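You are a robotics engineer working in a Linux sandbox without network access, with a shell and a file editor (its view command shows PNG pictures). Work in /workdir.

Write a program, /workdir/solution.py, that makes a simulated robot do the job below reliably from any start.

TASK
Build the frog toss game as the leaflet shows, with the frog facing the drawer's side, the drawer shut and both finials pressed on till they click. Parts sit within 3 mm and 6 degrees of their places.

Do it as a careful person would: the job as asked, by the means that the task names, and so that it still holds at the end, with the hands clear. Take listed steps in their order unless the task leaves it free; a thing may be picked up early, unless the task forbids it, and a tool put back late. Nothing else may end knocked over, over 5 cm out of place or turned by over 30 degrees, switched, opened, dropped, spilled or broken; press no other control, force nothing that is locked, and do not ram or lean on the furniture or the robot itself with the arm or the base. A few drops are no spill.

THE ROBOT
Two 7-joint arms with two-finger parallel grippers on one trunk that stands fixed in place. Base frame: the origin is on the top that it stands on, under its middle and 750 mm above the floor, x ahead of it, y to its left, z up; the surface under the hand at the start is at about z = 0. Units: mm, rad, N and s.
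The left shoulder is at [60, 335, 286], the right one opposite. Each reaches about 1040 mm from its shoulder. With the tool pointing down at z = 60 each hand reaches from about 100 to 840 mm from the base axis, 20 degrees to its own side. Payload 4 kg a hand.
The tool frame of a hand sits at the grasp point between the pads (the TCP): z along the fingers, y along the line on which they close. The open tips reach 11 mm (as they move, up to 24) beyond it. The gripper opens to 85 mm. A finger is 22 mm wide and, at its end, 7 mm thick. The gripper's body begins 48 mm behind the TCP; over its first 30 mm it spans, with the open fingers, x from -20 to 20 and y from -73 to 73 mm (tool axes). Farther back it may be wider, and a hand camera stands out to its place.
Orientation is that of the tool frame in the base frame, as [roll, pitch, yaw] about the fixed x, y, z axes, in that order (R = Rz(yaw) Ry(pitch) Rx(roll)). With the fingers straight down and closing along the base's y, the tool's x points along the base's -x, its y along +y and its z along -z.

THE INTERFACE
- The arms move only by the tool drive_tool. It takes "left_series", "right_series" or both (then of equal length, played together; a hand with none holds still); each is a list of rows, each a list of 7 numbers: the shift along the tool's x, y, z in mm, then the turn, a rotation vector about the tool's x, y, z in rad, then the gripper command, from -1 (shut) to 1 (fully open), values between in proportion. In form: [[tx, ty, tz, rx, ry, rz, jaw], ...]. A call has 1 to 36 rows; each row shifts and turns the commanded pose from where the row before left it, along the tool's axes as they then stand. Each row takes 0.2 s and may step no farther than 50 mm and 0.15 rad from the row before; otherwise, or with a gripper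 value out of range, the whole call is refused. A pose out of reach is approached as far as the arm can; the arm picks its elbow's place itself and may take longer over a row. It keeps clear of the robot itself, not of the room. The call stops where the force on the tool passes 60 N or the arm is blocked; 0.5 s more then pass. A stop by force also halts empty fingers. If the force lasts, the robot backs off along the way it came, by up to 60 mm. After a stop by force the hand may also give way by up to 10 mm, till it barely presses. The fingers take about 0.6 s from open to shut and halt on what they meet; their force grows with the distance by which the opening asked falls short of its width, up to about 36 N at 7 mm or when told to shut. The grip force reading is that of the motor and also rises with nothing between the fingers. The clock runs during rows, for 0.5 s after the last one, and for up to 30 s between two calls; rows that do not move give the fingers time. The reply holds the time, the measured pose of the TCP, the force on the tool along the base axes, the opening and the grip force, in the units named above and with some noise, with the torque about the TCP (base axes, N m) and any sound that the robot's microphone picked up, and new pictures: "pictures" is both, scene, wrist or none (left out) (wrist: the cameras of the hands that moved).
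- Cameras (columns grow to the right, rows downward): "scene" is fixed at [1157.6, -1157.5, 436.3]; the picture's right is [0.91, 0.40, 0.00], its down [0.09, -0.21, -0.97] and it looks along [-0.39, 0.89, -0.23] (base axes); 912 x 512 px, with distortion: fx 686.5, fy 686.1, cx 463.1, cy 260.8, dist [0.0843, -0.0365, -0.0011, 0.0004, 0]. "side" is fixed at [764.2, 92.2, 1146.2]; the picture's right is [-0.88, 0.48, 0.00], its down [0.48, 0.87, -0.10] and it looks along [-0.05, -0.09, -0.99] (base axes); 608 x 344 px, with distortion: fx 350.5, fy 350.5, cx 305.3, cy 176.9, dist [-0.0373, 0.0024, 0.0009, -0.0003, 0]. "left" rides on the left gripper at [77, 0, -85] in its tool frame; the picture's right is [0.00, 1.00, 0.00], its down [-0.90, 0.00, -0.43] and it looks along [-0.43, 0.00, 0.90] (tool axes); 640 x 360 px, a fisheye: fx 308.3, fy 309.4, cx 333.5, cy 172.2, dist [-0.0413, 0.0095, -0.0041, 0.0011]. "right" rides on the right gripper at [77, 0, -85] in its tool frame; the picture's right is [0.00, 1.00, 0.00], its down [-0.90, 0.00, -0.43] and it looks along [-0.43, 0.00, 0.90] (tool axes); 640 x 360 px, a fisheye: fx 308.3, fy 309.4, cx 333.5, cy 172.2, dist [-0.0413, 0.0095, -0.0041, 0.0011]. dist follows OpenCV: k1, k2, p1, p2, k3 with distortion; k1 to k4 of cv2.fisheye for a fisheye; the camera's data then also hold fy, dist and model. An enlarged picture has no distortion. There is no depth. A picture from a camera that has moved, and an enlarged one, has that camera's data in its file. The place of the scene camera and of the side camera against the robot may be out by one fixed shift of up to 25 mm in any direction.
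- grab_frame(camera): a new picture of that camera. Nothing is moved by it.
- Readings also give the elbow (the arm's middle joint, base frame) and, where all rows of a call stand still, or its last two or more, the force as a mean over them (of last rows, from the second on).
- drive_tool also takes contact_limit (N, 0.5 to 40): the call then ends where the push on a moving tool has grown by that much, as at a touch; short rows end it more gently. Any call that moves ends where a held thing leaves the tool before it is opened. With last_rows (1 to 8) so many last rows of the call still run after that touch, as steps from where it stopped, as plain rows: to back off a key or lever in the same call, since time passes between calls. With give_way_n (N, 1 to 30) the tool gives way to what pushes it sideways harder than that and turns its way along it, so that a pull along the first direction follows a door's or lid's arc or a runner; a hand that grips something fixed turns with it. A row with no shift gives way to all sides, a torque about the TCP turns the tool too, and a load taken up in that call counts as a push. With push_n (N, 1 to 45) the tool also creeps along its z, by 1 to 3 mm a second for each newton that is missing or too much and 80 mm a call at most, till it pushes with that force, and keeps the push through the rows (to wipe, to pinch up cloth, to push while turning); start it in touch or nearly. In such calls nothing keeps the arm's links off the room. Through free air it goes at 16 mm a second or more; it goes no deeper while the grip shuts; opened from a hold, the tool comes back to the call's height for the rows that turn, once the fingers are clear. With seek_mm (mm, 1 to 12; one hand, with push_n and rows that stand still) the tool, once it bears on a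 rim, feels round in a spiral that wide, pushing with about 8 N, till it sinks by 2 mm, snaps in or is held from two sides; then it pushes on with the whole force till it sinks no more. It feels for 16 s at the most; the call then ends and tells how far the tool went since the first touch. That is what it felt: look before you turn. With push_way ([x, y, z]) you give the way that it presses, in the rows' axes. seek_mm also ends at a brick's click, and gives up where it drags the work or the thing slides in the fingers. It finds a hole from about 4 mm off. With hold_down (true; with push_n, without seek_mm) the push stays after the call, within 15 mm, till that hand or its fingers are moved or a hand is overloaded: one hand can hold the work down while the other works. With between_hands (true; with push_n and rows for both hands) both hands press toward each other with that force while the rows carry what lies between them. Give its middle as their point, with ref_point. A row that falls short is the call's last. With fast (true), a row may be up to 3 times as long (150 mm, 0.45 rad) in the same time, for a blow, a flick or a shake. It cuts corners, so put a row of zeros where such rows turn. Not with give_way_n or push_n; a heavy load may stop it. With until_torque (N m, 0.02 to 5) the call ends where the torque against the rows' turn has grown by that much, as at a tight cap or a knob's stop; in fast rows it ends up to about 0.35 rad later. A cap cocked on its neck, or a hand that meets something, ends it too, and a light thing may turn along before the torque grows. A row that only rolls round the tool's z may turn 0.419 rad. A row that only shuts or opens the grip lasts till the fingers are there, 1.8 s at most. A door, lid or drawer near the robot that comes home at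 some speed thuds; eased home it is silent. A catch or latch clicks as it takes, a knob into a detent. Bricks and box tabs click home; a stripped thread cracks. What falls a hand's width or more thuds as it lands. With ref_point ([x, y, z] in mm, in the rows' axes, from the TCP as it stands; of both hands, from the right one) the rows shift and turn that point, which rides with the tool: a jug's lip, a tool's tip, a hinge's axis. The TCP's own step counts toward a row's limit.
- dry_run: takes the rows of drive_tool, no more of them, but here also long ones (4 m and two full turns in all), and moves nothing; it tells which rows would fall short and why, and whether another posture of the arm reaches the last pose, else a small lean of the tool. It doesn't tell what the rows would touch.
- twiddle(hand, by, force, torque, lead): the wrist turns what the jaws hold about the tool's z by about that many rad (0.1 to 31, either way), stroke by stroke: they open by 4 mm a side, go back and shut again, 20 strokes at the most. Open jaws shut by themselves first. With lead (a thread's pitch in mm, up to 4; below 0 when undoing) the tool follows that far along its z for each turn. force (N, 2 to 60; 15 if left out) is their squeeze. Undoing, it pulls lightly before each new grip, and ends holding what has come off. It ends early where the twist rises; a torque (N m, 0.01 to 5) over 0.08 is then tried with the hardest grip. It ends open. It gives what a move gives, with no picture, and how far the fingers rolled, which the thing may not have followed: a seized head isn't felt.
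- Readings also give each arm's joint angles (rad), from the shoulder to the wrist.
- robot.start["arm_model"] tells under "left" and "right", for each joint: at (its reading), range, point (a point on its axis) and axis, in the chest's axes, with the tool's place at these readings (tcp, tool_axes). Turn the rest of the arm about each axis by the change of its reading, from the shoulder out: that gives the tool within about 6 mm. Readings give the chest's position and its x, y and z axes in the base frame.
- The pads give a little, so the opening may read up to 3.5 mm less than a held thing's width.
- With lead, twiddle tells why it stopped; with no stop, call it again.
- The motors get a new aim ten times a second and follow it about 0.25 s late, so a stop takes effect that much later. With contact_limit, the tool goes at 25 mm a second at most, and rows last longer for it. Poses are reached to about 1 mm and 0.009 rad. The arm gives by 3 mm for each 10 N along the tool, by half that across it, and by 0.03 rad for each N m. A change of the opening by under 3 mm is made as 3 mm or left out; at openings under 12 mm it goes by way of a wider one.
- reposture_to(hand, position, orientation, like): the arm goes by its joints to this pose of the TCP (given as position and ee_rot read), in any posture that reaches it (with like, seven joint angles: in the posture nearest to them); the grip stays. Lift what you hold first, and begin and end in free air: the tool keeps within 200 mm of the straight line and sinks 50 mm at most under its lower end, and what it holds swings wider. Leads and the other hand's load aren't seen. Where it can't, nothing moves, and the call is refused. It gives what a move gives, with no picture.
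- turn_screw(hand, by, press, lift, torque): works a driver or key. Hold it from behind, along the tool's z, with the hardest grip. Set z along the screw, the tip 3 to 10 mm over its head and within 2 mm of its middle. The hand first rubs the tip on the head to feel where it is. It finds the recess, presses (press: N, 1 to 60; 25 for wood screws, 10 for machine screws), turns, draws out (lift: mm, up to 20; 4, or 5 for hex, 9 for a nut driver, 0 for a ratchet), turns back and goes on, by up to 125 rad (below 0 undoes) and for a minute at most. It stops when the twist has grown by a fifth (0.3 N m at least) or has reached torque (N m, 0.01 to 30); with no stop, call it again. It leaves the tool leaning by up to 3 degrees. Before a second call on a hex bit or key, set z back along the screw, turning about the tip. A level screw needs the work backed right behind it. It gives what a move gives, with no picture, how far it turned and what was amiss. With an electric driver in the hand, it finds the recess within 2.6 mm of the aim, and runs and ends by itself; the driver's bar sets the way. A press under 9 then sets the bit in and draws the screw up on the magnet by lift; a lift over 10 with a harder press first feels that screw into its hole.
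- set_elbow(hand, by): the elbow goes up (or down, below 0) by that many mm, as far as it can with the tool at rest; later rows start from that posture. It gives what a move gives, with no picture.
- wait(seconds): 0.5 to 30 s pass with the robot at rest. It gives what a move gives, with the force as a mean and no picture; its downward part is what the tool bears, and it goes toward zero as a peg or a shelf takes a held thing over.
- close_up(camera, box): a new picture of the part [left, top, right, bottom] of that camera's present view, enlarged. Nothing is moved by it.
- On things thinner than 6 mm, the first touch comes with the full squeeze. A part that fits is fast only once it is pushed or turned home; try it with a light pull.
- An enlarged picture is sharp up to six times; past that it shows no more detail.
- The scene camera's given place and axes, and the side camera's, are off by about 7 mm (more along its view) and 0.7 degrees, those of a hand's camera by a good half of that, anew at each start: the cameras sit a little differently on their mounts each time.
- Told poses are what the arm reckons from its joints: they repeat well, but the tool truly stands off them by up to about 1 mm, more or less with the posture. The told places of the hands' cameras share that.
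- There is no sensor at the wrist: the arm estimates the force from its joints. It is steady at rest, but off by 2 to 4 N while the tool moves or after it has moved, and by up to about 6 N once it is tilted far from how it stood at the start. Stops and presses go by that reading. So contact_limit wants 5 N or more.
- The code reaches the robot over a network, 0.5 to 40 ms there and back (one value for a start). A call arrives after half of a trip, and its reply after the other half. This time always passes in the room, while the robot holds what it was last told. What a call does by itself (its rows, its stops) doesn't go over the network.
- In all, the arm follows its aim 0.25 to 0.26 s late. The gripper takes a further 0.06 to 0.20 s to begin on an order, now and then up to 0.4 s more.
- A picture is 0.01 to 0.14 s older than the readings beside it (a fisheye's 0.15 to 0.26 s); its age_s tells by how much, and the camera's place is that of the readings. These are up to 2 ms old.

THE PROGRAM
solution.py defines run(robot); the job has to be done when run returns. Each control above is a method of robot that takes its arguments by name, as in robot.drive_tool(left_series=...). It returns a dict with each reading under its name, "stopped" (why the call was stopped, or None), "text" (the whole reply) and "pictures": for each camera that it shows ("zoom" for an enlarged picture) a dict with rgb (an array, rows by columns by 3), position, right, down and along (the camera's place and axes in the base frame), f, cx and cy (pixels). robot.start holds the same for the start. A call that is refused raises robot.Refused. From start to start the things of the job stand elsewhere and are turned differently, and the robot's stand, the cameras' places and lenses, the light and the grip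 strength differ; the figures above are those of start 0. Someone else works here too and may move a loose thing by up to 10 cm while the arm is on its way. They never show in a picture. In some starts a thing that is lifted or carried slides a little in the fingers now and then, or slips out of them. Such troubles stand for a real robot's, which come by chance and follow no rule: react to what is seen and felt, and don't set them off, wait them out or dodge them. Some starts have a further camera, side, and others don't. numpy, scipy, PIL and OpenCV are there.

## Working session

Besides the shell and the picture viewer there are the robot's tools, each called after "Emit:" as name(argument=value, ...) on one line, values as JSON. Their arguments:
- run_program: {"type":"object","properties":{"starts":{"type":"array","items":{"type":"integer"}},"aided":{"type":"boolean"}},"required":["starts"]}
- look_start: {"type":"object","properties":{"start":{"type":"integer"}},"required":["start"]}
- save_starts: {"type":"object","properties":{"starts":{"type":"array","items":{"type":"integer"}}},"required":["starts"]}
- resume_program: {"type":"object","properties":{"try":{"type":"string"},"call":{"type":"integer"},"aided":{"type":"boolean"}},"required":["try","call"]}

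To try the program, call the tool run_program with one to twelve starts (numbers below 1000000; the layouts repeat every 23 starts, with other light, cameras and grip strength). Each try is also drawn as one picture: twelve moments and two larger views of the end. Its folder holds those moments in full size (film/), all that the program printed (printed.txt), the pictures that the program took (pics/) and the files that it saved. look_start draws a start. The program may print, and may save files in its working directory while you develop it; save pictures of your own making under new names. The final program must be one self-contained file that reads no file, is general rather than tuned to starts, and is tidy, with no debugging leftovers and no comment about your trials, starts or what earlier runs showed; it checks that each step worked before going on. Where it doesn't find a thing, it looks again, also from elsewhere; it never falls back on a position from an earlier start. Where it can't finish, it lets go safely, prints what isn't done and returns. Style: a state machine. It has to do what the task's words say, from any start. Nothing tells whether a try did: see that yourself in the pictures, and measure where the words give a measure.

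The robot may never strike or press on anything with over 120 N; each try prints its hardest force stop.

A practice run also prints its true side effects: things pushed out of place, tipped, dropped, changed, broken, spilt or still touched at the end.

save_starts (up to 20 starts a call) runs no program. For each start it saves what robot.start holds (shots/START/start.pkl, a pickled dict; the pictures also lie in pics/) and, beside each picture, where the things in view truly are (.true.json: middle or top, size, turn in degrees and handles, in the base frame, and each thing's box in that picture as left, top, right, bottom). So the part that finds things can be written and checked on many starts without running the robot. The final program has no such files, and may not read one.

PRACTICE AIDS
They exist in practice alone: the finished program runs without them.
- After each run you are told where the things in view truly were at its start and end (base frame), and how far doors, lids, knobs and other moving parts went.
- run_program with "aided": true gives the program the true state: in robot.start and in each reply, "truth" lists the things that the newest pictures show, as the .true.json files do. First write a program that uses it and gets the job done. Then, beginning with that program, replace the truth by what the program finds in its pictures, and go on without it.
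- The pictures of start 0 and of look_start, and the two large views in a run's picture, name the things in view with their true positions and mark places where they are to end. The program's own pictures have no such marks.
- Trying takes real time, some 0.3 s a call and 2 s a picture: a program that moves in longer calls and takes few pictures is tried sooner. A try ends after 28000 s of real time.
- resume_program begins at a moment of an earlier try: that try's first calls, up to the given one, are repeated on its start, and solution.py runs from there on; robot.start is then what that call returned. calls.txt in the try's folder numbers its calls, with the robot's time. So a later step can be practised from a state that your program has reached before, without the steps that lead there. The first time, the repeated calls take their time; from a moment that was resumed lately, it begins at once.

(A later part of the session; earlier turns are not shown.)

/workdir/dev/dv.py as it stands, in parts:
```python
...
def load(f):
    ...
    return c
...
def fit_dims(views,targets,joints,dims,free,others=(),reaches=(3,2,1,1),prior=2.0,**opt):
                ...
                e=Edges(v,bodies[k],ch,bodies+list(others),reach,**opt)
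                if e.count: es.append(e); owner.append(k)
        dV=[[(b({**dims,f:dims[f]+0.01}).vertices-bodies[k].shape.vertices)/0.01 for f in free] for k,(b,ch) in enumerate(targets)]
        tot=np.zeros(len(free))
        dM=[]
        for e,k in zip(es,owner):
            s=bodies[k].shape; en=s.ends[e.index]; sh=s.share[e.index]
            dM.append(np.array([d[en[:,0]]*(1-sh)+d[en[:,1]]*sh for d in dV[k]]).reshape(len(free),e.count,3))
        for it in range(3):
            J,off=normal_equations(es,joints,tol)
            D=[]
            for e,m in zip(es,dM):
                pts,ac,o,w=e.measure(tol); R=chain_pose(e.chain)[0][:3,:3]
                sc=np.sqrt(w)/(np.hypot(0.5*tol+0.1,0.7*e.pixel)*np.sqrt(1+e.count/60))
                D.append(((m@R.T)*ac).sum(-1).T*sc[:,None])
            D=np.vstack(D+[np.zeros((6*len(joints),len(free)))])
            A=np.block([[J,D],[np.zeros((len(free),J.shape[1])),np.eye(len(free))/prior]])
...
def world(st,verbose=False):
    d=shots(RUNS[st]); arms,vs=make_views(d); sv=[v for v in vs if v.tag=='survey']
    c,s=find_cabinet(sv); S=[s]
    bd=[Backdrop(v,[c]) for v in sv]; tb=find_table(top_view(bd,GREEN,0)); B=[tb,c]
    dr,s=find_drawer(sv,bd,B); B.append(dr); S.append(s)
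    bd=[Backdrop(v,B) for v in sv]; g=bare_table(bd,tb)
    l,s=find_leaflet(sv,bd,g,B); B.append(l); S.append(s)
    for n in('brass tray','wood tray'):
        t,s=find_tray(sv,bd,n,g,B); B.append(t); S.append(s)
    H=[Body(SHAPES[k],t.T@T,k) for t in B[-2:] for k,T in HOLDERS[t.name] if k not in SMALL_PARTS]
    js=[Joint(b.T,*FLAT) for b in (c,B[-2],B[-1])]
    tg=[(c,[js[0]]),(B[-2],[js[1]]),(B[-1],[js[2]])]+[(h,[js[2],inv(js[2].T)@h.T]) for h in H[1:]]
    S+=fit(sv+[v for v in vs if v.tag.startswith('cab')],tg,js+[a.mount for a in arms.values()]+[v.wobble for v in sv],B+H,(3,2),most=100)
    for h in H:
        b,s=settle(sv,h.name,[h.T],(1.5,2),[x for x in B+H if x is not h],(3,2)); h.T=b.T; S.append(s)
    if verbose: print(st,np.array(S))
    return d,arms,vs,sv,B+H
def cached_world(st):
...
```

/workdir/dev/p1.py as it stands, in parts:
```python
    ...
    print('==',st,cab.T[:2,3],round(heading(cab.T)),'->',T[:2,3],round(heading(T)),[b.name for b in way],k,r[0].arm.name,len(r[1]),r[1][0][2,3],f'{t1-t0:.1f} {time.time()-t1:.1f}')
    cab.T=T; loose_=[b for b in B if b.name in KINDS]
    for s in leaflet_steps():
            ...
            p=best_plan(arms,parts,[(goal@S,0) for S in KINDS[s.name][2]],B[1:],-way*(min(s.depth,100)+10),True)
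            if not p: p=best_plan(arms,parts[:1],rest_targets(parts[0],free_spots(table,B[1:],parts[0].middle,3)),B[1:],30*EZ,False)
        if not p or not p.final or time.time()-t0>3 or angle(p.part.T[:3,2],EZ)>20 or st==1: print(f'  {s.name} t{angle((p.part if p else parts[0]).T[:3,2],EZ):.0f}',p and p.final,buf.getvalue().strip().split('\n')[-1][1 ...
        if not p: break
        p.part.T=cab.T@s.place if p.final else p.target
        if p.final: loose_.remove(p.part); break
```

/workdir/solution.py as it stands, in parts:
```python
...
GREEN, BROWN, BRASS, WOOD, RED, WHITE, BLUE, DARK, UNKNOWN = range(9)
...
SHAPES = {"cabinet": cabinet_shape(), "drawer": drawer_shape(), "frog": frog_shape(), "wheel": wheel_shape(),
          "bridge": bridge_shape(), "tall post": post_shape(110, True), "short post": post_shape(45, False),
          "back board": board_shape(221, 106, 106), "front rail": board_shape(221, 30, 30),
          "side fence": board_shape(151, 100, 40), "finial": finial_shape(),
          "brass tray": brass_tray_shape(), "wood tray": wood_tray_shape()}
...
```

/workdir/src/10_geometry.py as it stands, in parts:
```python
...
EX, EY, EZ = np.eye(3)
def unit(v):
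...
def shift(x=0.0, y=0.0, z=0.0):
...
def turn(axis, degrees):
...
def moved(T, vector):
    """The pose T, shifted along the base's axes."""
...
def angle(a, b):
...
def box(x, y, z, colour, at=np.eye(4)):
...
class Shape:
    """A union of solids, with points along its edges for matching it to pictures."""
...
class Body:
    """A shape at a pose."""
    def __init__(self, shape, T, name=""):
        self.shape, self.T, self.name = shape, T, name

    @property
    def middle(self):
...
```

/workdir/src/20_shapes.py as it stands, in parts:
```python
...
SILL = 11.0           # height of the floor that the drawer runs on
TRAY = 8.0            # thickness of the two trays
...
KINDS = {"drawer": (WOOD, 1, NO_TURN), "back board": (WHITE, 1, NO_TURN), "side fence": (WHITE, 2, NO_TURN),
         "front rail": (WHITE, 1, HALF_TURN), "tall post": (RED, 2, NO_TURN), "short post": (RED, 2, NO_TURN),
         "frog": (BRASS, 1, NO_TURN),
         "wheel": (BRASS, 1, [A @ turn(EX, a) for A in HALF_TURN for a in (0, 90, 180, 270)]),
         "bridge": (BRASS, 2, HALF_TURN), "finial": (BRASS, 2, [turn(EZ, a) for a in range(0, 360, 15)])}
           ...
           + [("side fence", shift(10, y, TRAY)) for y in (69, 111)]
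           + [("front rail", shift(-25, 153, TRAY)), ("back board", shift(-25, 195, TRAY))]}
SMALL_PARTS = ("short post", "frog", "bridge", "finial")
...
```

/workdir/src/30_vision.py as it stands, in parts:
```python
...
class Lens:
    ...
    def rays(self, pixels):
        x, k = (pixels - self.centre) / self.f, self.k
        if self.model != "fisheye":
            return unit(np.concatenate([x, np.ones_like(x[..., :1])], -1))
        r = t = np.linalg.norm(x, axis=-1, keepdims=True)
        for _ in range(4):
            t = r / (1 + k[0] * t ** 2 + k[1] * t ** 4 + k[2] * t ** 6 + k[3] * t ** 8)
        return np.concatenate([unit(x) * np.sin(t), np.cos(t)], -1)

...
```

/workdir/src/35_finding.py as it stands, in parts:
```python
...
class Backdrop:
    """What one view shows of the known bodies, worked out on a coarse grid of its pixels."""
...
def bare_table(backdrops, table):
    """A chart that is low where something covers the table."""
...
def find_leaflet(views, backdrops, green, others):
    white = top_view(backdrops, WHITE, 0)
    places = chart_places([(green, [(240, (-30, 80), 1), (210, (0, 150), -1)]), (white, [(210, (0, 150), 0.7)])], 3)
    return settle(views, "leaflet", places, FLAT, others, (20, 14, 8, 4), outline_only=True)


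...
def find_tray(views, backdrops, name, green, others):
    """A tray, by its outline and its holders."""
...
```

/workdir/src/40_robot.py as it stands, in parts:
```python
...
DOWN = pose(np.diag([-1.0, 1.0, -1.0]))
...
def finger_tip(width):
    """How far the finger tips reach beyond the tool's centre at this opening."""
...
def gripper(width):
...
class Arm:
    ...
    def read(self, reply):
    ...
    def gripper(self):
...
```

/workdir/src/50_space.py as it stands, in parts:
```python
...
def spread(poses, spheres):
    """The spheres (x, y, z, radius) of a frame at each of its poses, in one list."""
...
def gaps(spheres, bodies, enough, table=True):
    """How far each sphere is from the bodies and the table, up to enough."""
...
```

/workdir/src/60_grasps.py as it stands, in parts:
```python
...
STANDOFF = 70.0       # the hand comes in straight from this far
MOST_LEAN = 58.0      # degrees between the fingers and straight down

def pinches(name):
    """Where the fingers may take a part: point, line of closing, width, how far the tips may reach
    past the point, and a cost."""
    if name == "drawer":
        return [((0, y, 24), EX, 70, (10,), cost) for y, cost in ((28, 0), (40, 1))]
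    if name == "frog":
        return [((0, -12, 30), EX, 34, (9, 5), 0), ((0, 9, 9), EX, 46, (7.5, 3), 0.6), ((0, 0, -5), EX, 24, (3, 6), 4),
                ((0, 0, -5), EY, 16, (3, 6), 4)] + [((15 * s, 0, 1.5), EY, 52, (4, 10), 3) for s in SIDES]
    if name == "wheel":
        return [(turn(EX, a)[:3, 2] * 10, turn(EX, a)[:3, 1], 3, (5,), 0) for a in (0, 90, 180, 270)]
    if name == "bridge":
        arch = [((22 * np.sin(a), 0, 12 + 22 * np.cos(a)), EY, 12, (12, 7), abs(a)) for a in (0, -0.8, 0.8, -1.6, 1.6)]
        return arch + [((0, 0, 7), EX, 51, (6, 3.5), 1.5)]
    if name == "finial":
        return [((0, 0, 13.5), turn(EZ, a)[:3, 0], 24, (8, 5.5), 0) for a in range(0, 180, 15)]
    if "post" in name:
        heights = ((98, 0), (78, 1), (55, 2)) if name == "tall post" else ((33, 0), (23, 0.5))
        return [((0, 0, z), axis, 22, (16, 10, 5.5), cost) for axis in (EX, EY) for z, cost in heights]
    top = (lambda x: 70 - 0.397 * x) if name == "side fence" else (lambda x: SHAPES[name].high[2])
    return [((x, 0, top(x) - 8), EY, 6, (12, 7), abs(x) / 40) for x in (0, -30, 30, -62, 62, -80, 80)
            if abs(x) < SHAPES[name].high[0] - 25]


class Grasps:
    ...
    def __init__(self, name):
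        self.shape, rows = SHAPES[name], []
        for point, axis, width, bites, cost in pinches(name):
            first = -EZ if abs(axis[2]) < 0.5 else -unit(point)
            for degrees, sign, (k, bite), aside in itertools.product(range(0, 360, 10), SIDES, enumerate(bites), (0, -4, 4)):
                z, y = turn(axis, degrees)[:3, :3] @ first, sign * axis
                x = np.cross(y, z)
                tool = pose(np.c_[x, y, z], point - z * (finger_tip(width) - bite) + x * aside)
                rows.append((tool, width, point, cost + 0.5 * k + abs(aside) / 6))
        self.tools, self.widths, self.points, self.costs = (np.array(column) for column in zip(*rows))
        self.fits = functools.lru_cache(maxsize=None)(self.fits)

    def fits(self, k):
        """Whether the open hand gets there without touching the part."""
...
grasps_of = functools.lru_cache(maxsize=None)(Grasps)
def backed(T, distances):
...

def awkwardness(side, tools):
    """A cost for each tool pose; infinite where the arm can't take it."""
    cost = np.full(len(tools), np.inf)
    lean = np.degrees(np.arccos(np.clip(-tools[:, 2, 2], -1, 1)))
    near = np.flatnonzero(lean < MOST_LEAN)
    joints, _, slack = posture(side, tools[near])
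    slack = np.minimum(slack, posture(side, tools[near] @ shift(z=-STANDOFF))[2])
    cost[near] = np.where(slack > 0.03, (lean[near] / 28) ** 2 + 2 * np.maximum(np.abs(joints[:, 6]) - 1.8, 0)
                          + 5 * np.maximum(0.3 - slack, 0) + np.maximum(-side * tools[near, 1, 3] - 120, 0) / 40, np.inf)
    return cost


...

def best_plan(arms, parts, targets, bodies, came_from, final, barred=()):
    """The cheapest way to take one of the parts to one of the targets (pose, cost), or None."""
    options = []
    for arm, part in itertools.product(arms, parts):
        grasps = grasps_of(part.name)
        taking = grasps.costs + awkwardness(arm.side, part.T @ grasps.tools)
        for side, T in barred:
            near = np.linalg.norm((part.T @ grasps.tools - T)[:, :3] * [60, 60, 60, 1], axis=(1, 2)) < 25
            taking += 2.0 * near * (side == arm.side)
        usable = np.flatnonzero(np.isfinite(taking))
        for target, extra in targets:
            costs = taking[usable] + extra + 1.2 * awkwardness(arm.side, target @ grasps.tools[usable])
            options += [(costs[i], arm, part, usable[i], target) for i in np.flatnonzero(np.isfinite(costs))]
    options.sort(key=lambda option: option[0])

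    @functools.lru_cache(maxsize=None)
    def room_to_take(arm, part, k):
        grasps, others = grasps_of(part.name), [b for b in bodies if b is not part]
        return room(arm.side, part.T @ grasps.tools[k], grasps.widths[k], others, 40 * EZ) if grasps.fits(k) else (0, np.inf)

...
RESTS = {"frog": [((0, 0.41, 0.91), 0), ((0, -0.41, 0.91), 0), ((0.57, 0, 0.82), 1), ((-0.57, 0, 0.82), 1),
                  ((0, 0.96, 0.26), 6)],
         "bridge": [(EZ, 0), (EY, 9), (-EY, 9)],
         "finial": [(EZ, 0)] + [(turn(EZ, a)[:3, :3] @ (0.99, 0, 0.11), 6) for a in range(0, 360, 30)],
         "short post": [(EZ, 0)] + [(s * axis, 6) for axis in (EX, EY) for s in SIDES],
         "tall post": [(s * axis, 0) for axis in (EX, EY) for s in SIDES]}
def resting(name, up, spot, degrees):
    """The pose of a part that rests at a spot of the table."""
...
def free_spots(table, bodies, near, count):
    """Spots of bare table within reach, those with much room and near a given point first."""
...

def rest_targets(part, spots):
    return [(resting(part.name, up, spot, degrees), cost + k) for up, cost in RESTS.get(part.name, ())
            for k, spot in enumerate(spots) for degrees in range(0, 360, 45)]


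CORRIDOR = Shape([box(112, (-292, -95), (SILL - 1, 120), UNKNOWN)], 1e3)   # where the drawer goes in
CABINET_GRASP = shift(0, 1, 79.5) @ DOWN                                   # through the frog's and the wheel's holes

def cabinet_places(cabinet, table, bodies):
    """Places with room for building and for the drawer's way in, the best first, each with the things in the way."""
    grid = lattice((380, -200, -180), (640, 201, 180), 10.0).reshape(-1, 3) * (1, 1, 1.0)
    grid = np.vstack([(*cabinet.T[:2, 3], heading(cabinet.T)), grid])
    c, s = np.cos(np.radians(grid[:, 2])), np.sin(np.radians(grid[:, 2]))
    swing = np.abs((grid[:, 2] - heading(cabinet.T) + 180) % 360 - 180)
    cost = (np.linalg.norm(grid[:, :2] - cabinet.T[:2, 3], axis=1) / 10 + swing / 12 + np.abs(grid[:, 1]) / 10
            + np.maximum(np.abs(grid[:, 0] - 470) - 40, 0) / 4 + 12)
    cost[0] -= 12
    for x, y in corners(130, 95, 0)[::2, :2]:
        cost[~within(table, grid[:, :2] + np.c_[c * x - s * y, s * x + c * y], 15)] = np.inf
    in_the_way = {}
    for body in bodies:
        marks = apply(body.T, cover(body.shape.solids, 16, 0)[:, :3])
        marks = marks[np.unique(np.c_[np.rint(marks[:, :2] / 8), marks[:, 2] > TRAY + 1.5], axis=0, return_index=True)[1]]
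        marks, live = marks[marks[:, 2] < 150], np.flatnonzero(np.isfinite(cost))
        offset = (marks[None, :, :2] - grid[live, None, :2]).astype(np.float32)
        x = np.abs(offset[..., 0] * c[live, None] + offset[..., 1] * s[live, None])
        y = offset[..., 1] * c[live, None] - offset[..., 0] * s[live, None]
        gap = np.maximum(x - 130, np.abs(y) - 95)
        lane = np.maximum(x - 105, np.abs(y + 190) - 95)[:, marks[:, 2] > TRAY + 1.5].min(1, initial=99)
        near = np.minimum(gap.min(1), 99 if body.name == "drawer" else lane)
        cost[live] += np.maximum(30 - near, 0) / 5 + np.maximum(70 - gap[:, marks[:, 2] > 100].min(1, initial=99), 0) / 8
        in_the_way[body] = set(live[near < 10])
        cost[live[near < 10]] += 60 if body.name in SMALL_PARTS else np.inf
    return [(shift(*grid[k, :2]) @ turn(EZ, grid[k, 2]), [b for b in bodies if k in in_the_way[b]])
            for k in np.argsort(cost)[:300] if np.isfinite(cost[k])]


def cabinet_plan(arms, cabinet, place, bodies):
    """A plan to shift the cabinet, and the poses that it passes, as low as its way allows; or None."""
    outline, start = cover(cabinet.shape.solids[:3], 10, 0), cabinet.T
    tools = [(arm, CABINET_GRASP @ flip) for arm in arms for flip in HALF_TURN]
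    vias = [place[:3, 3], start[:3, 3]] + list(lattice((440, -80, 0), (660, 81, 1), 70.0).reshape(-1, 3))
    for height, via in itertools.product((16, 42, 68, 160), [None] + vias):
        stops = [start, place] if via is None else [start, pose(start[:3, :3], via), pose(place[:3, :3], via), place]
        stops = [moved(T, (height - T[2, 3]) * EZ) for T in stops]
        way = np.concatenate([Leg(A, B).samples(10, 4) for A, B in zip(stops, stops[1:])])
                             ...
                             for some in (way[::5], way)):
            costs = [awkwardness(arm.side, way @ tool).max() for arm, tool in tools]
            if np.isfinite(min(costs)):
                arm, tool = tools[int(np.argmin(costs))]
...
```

View /workdir/view/c.png

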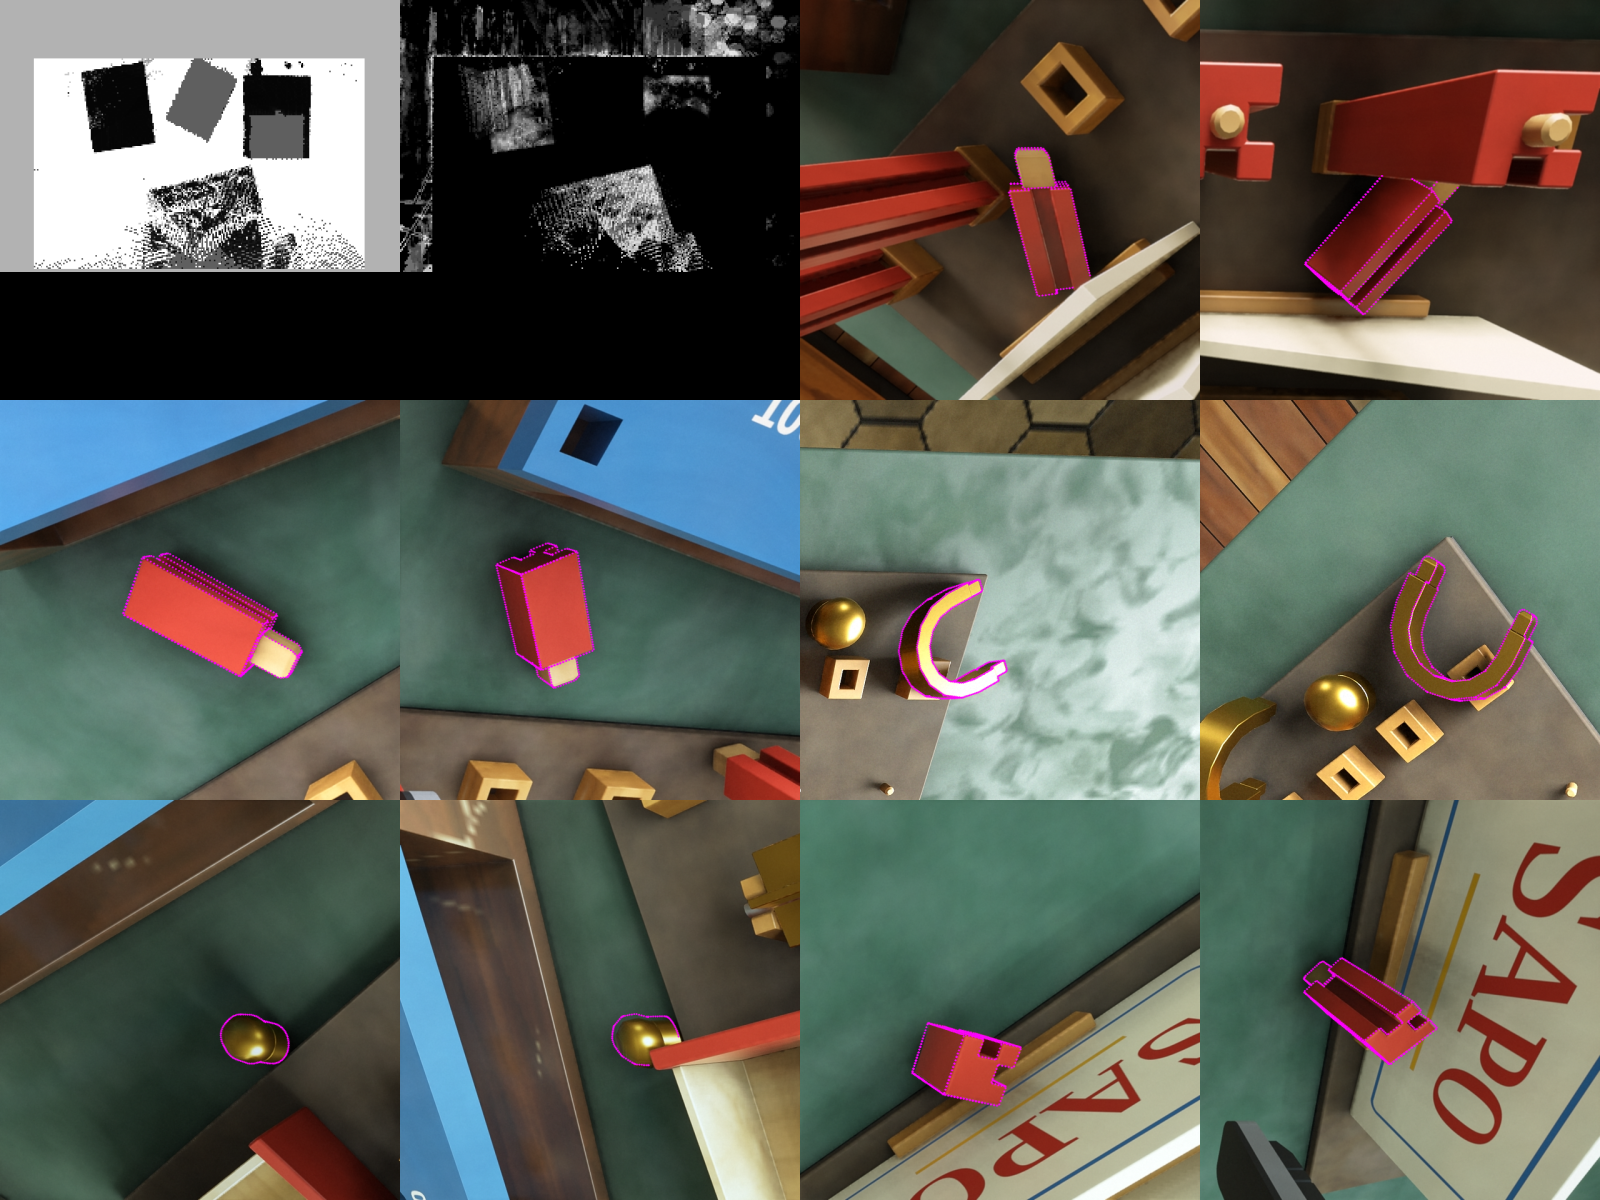

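```bash
cd /workdir && python3 - <<'E'
p='src/60_grasps.py'; s=open(p).read()
s=s.replace("MOST_LEAN = 58.0","MOST_LEAN = 72.0")
s=s.replace("return arch + [((0, 0, 7), EX, 51, (6, 3.5), 1.5)]","return arch + [((0, y, 7), EX, 51, (6, 3.5), 1.5 + abs(y) / 5) for y in (0, -3, 3)]")
s=s.replace('''        heights = ((98, 0), (78, 1), (55, 2)) if name == "tall post" else ((33, 0), (23, 0.5))
        return [((0, 0, z), axis, 22, (16, 10, 5.5), cost) for axis in (EX, EY) for z, cost in heights]
''','''        heights = ((98, 0), (78, 1), (55, 2)) if name == "tall post" else ((33, 0), (23, 0.5), (9, 2))
        return [((0, 0, z), axis, 22, (16, 10, 5.5, 1, -3), cost) for axis in (EX, EY) for z, cost in heights]
''')
s=s.replace('''def awkwardness(side, tools):
    """A cost for each tool pose; infinite where the arm can't take it."""
    cost = np.full(len(tools), np.inf)
    lean = np.degrees(np.arccos(np.clip(-tools[:, 2, 2], -1, 1)))
    near = np.flatnonzero(lean < MOST_LEAN)
''','''def awkwardness(side, tools, widths):
    """A cost for each tool pose; infinite where the arm can't take it or the hand would meet the table."""
    cost, (x, y, z, height) = np.full(len(tools), np.inf), tools[:, 2].T
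    lean = np.degrees(np.arccos(np.clip(-z, -1, 1)))
    tips = height + z * finger_tip(widths) - 11 * np.abs(x) - (widths / 2 + 11) * np.abs(y)
    near = np.flatnonzero((lean < MOST_LEAN) & (tips > 1) & (height + 100 * x - 82 * z > 3))
''')
s=s.replace("awkwardness(arm.side, part.T @ grasps.tools)","awkwardness(arm.side, part.T @ grasps.tools, grasps.widths)")
s=s.replace("            costs = taking[usable] + extra + 1.2 * awkwardness(arm.side, target @ grasps.tools[usable])","            costs = taking[usable] + extra + 1.2 * awkwardness(arm.side, target @ grasps.tools[usable], grasps.widths[usable])")
s=s.replace("awkwardness(arm.side, way @ tool).max()","awkwardness(arm.side, way @ tool, 53).max()")
s=s.replace('''                  ((0, 0.96, 0.26), 6)],''','''                  ((0, 0.96, 0.26), 6), ((0.98, 0.04, -0.19), 8), ((-0.98, 0.04, -0.19), 8)],''')
a=s.index("def rest_targets"); b=s.index("CORRIDOR")
s=s[:a]+'''def rest_targets(arms, part, spots, goals):
    """Poses in which to put a part down, each with a cost for taking it on from there to a goal."""
    grasps, targets = grasps_of(part.name), []
    placing = [grasps.costs + np.min([awkwardness(arm.side, goal @ grasps.tools, grasps.widths) for goal in goals], axis=0)
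               for arm in arms]
    best = [np.argsort(costs + np.arange(len(costs)) % 7)[:min(np.isfinite(costs).sum(), 2500)] for costs in placing]
    for (up, cost), (k, spot), degrees in itertools.product(RESTS.get(part.name, ()), enumerate(spots), range(0, 360, 45)):
        T = resting(part.name, up, spot, degrees)
        onward = min((costs[some] + awkwardness(arm.side, T @ grasps.tools[some], grasps.widths[some])).min(initial=25)
                     for arm, costs, some in zip(arms, placing, best))
        targets.append((T, cost + k + onward + 6 * sum(angle(up, before) < 10 for before in part.rests)))
    return targets


'''+s[b:]
s=s.replace('''CORRIDOR = Shape([box(112, (-292, -95), (SILL - 1, 120), UNKNOWN)], 1e3)   # where the drawer goes in
CABINET_GRASP = shift(0, 1, 79.5) @ DOWN                                   # through''','''CABINET_GRASP = shift(0, 1, 79.5) @ DOWN     # through''').replace(" * (1, 1, 1.0)","")
s=s.replace('''def best_plan(''','''def as_gripped(part):
    """The part's pose once the fingers have shut on it: the wheel spins till a paddle stands up."""
    if part.name != "wheel":
        return part.T
    spin = (np.degrees(np.arctan2(part.T[2, 1], part.T[2, 2])) + 45) % 90 - 45
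    return part.T @ turn(EX, -np.clip(spin, -20, 20))


def best_plan(''')
s=s.replace("part.T @ grasps.tools","as_gripped(part) @ grasps.tools")
open(p,'w').write(s)
p='src/10_geometry.py'; s=open(p).read()
s=s.replace("        self.shape, self.T, self.name = shape, T, name\n","        self.shape, self.T, self.name = shape, T, name\n        self.rests = []     # the ways up in which it has been put down\n")
open(p,'w').write(s)
p='src/20_shapes.py'; s=open(p).read()
s=s.replace('''("back board", shift(-25, 195, TRAY))''','''("back board", shift(-25, 195, TRAY) @ turn(EZ, 180))''')
open(p,'w').write(s)
p='src/35_finding.py'; s=open(p).read()
s=s.replace("(white, [(210, (0, 150), 0.7)])","(white, [(240, (-30, 80), -1), (210, (0, 150), 1.5)])")
open(p,'w').write(s)
p='dev/dv.py'; s=open(p).read()
a=s.index("    bd=[Backdrop(v,B) for v in sv]; g=bare"); b=s.index("    H=[Body(")
s=s[:a]+'''    bd=[Backdrop(v,B[1:]) for v in sv]; g=bare_table(bd,tb)
    for n in('brass tray','wood tray'):
        t,s=find_tray(sv,bd,n,g,B); B.append(t); S.append(s)
    bd=[Backdrop(v,B[1:]) for v in sv]; l,s=find_leaflet(sv,bd,bare_table(bd,tb),B); B.insert(3,l); S.append(s)
'''+s[b:]
open(p,'w').write(s)
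p='dev/p1.py'; s=open(p).read()
s=s.replace("rest_targets(parts[0],free_spots(table,B[1:],parts[0].middle,3))","rest_targets(arms,parts[0],free_spots(table,B[1:],parts[0].middle,3),[goal@S for S in KINDS[s.name][2][::1+3*(s.name=='finial')]])").replace(" or st==1","").replace("        if p.final: loose_","        p.part.rests.append(p.target[2,:3])\n        if p.final: loose_").replace("range(3):","range(4):").replace("    cab.T=T;","    for b in way: b.T=moved(b.T,np.r_[free_spots(table,B[1:],b.middle,3)[0][:2]-b.middle[:2],0])\n    cab.T=T;")
open(p,'w').write(s)
E
cd dev; rm ../view/w*.pkl; python3 d3.py a 1 3 6 8 9 > /tmp/o1 & python3 d3.py b 15 17 18 19 20 >/tmp/o2; wait; cat /tmp/o1 /tmp/o2 | grep -E "^[0-9]* \[|MISS|s0\.7|Error|line" | cut -c1-36
python3 p1.py 1 3 6 8 9 > /tmp/o1 2>&1 & python3 p1.py 15 17 18 19 20 >/tmp/o2 2>&1; wait; cat /tmp/o1 /tmp/o2 | tr -d "'()," | tr -s ' '
```

```text
1 [0.76 0.77 0.69 0.58 0.58 0.77 0.7
3 [0.8  0.73 0.71 0.55 0.6  0.81 0.7
6 [0.69 0.76 0.72 0.49 0.55 0.73 0.7
8 [0.8  0.79 0.75 0.54 0.6  0.79 0.7
9 [0.83 0.75 0.75 0.51 0.59 0.81 0.7
9 196 52 3: fin c0.00 n10 s0.76 [e1.
15 [0.81 0.84 0.75 0.46 0.66 0.8  0.
MISSING {'short post': 2}
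17 [0.72 0.68 0.72 0.49 0.58 0.72 0.
18 [0.77 0.82 0.69 0.55 0.62 0.8  0.
19 [0.82 0.81 0.78 0.53 0.6  0.83 0.
19 299 86 3: bri c0.00 n1 s0.79 [e1.
20 [0.81 0.75 0.78 0.53 0.62 0.82 0.
== 1 [456.62 -10.21] 148 -> [460. -10.] -20 [] 0 right 2 42.0 0.6 0.2
 short post t90 False right short post [ 0 0 23] 22 38 38 lean 0 0 17.66 7878 2 3.7s
 short post t90 True right short post [ 0 0 33] 22 38 38 lean 30 60 8.41 145 2 0.1s
== 3 [596.68 55.9 ] -14 -> [490. 30.] -10 [] 0 left 2 16.0 0.7 0.0
 frog t35 True right frog [ 0. -12. 30.] 34 50 50 lean 58 50 10.65 94 30 1.3s
 short post t1 False left short post [ 0 0 33] 22 31 38 lean 29 30 4.57 30906 4 10.7s
== 6 [553.21 12.17] 16 -> [510. 0.] -10 [] 0 left 2 16.0 0.6 0.0
 frog t35 True left frog [ 0. -12. 30.] 34 50 50 lean 66 60 15.64 86 35 1.2s
 bridge t76 False right bridge [ 0. -3. 7.] 51 60 67 lean 37 40 8.32 1611 2 3.2s
 finial t144 False right finial [ 0. 0. 13.5] 24 33 33 lean 7 56 20.97 12 2 0.8s
 finial t84 True right finial [ 0. 0. 13.5] 24 32 40 lean 34 50 7.77 236 26 0.7s
== 8 [605.88 -8.16] -26 -> [510. 0.] 90 [] 0 right 2 15.999999999999998 0.9 0.0
 frog t24 True right frog [ 0. -12. 30.] 34 50 50 lean 6 30 1.75 174 2 0.2s
 finial t179 None None inf 0 0 0.8s
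 finial t179 None None inf 0 0 0.7s
== 9 [599.27 51.6 ] -13 -> [510. 50.] 100 [] 0 left 4 16.0 0.7 0.2
 frog t35 False right frog [15. 0. 1.5] 52 68 68 lean 5 5 5.62 4033 1 0.9s
 frog t35 True right frog [ 0. -12. 30.] 34 50 50 lean 35 0 1.55 207 1 0.0s
 bridge t92 None None inf 0 0 0.2s
 finial t22 True right finial [ 0. 0. 13.5] 24 40 40 lean 13 30 3.36 22365 45 6.8s
== 15 [431.12 -53.77] 15 -> [430. -30.] 130 [] 0 right 2 16.0 0.5 0.0
== 17 [495.76 55.45] -163 -> [500. 30.] 90 [] 0 left 2 15.999999999999998 0.7 0.0
 frog t35 False right frog [ 0. -12. 30.] 34 50 50 lean 44 6 3.44 5398 1 2.2s
 frog t24 True right frog [ 0. -12. 30.] 34 50 50 lean 4 20 0.69 156 1 0.1s
 short post t90 None None inf 3241 0 1.9s
== 18 [564.75 11.29] 8 -> [510. 0.] -20 [] 0 left 2 16.0 0.9 0.0
 bridge t90 None None inf 820 0 0.6s
 bridge t90 None None inf 820 0 0.5s
== 19 [578.13 12.43] -96 -> [510. 0.] -20 [] 0 left 2 16.0 0.9 0.0
 frog t137 False right frog [-15. 0. 1.5] 52 68 68 lean 45 19 25.45 1051 1 0.4s
 frog t101 False right frog [-15. 0. 1.5] 52 68 68 lean 41 25 9.73 5834 1 1.8s
 frog t35 True right frog [ 0. -12. 30.] 34 50 50 lean 35 0 1.55 256 1 0.1s
 finial t84 True right finial [ 0. 0. 13.5] 24 32 40 lean 54 30 9.6 116 58 1.6s
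== 20 [484.78 50.86] 167 -> [500. 40.] 100 [short post] 0 left 2 42.0 1.1 0.1
 frog t76 False right frog [0. 9. 9.] 46 62 62 lean 16 36 4.47 6774 1 2.3s
 frog t24 True right frog [ 0. -12. 30.] 34 50 50 lean 14 10 0.41 240 1 0.1s
 short post t90 True left short post [ 0 0 33] 22 38 38 lean 30 60 9.38 207 2 0.3s
```

```bash
cd /workdir && python3 - <<'E'
p='src/60_grasps.py'; s=open(p).read()
a=s.index('        arch = [('); b=s.index('    if name == "finial"')
s=s[:a]+'''        found = [((0, y, 7), EX, 51, (6, 3.5), 1.5 + abs(y) / 5) for y in (0, -3, 3)]
        for degrees in (0, -45, 45, -90, 90):
            outward = turn(EY, degrees)[:3, 2]
            found += [(22 * outward + 12 * EZ, EY, 12, (12, 7), abs(degrees) / 55), (22 * outward + 12 * EZ, outward, 7, (3.5, 1), 5)]
        return found
'''+s[b:]
s=s.replace("first = -EZ if abs(axis[2]) < 0.5 else -unit(point)","first = -EZ if abs(axis[2]) < 0.01 else unit(np.cross(axis, EX if abs(axis[0]) < 0.5 else EY))")
s=s.replace('''        targets.append((T, cost + k + onward + 6 * sum(angle(up, before) < 10 for before in part.rests)))
''','''        cost += k + onward + 6 * sum(angle(up, before) < 10 for before in part.rests)
        targets += [(T, cost)] + [(moved(T, 4.5 * EZ), cost + 3)] * (part.name == "finial" and up[2] < 0.5)
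''')
open(p,'w').write(s)
E
cd dev; cat > p2.py <<'E'
from dv import *
for st,n in((9,'bridge'),(18,'bridge'),(17,'short post')):
    d,arms,vs,sv,B=cached_world(st); B+=[Body(SHAPES[n],T,n) for n,T in pickle.load(open(f'/workdir/view/p{st}.pkl','rb'))]
    B=[b for b in B if b.name not in('tall post','drawer','frog','wheel')]
    print(st,free_spots(B[0],B[1:],np.array([700,-300,0]),3))
    for p in B:
        if p.name!=n or angle(p.T[:3,2],EZ)<50: continue
        G=grasps_of(n); T=p.T@G.tools; O=[b for b in B[1:] if b is not p]; print(' up',p.T[2,:3],p.middle,p.T[:3,2])
        for side in(-1,1):
            c=awkwardness(side,T,G.widths); ks=[k for k in np.flatnonzero(np.isfinite(c)) if G.fits(k)]
            g=[gaps(spread(backed(T[k],(0,20,50)),gripper(G.widths[k]+8).fine),O,6).min() for k in ks]
            for i in np.argsort(g)[::-1][:3]:
                k=ks[i]; print('   ',side,len(ks),G.points[k],G.widths[k],round(g[i],1),'lean',round(angle(T[k][:3,2],-EZ)),min(O,key=lambda b:gaps(spread(backed(T[k],(0,20,50)),gripper(G.widths[k]+8).fine),[b],6,False).min()).name)
E
python3 p2.py
```

```text
9 [array([ 560., -520.,    5.]), array([ 440., -540.,    5.]), array([ 680., -540.,    5.])]
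 up [-0.31  0.95 -0.04] [ 705.68 -311.92   21.83] [ 0.11 -0.99 -0.04]
18 [array([ 540., -580.,    5.]), array([ 400., -580.,    5.]), array([ 480., -160.,    5.])]
 up [ 0.   -1.    0.01] [ 680.48 -398.83   14.3 ] [ 0.97 -0.22  0.01]
    -1 176 [-22.   0.  12.] 7 2.8 lean 0 brass tray
    -1 176 [-22.   0.  12.] 7 2.8 lean 0 brass tray
    -1 176 [-22.   0.  12.] 7 2.5 lean 0 brass tray
 up [ 0.12  0.99 -0.12] [ 712.91 -259.09    9.88] [ 0.57  0.81 -0.12]
    -1 69 [0. 3. 7.] 51 6.0 lean 8 cabinet
    -1 69 [0. 3. 7.] 51 6.0 lean 8 cabinet
    -1 69 [0. 3. 7.] 51 6.0 lean 8 cabinet
17 [array([ 540., -540.,    5.]), array([ 400., -540.,    5.]), array([ 660., -520.,    5.])]
 up [-0.55  0.84 -0.  ] [576.64 271.49  23.5 ] [ 0.64  0.77 -0.  ]
    -1 294 [0 0 9] 22 2.8 lean 38 wood tray
    -1 294 [0 0 9] 22 2.8 lean 38 wood tray
    -1 294 [0 0 9] 22 2.8 lean 43 wood tray
    1 246 [ 0  0 23] 22 0.5 lean 57 wood tray
    1 246 [ 0  0 33] 22 -1.1 lean 57 wood tray
    1 246 [ 0  0 23] 22 -1.6 lean 57 wood tray
```

```bash
cd /workdir; ls; wc -l src/*.py dev/*
```

```text
__pycache__
alltruth.txt
dev
pics
runs
shots
solution.py
src
start0
view
    12 src/00_head.py
   212 src/10_geometry.py
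   169 src/20_shapes.py
   258 src/30_vision.py
   278 src/35_finding.py
   204 src/40_robot.py
   129 src/50_space.py
   236 src/60_grasps.py
     3 dev/build.sh
    12 dev/c1.py
    22 dev/c2.py
     7 dev/c3.py
    20 dev/d1.py
    11 dev/d2.py
    30 dev/d3.py
   140 dev/dv.py
    36 dev/f2.py
    41 dev/f3.py
     8 dev/f4.py
     9 dev/f4b.py
    17 dev/f5.py
    17 dev/f6.py
    23 dev/f_cab.py
    17 dev/g1.py
    12 dev/g2.py
    23 dev/hook.py
    11 dev/io_.py
     9 dev/k1.py
    10 dev/l1.py
    10 dev/l2.py
    60 dev/lib0.py
    15 dev/m1.py
    14 dev/mos.py
    26 dev/p1.py
    13 dev/p2.py
    73 dev/pm.py
     8 dev/r1.py
    25 dev/rect.py
     4 dev/s1.py
     9 dev/s2.py
    16 dev/sheet.py
    11 dev/t1.py
    62 dev/t2.py
  2322 total
```

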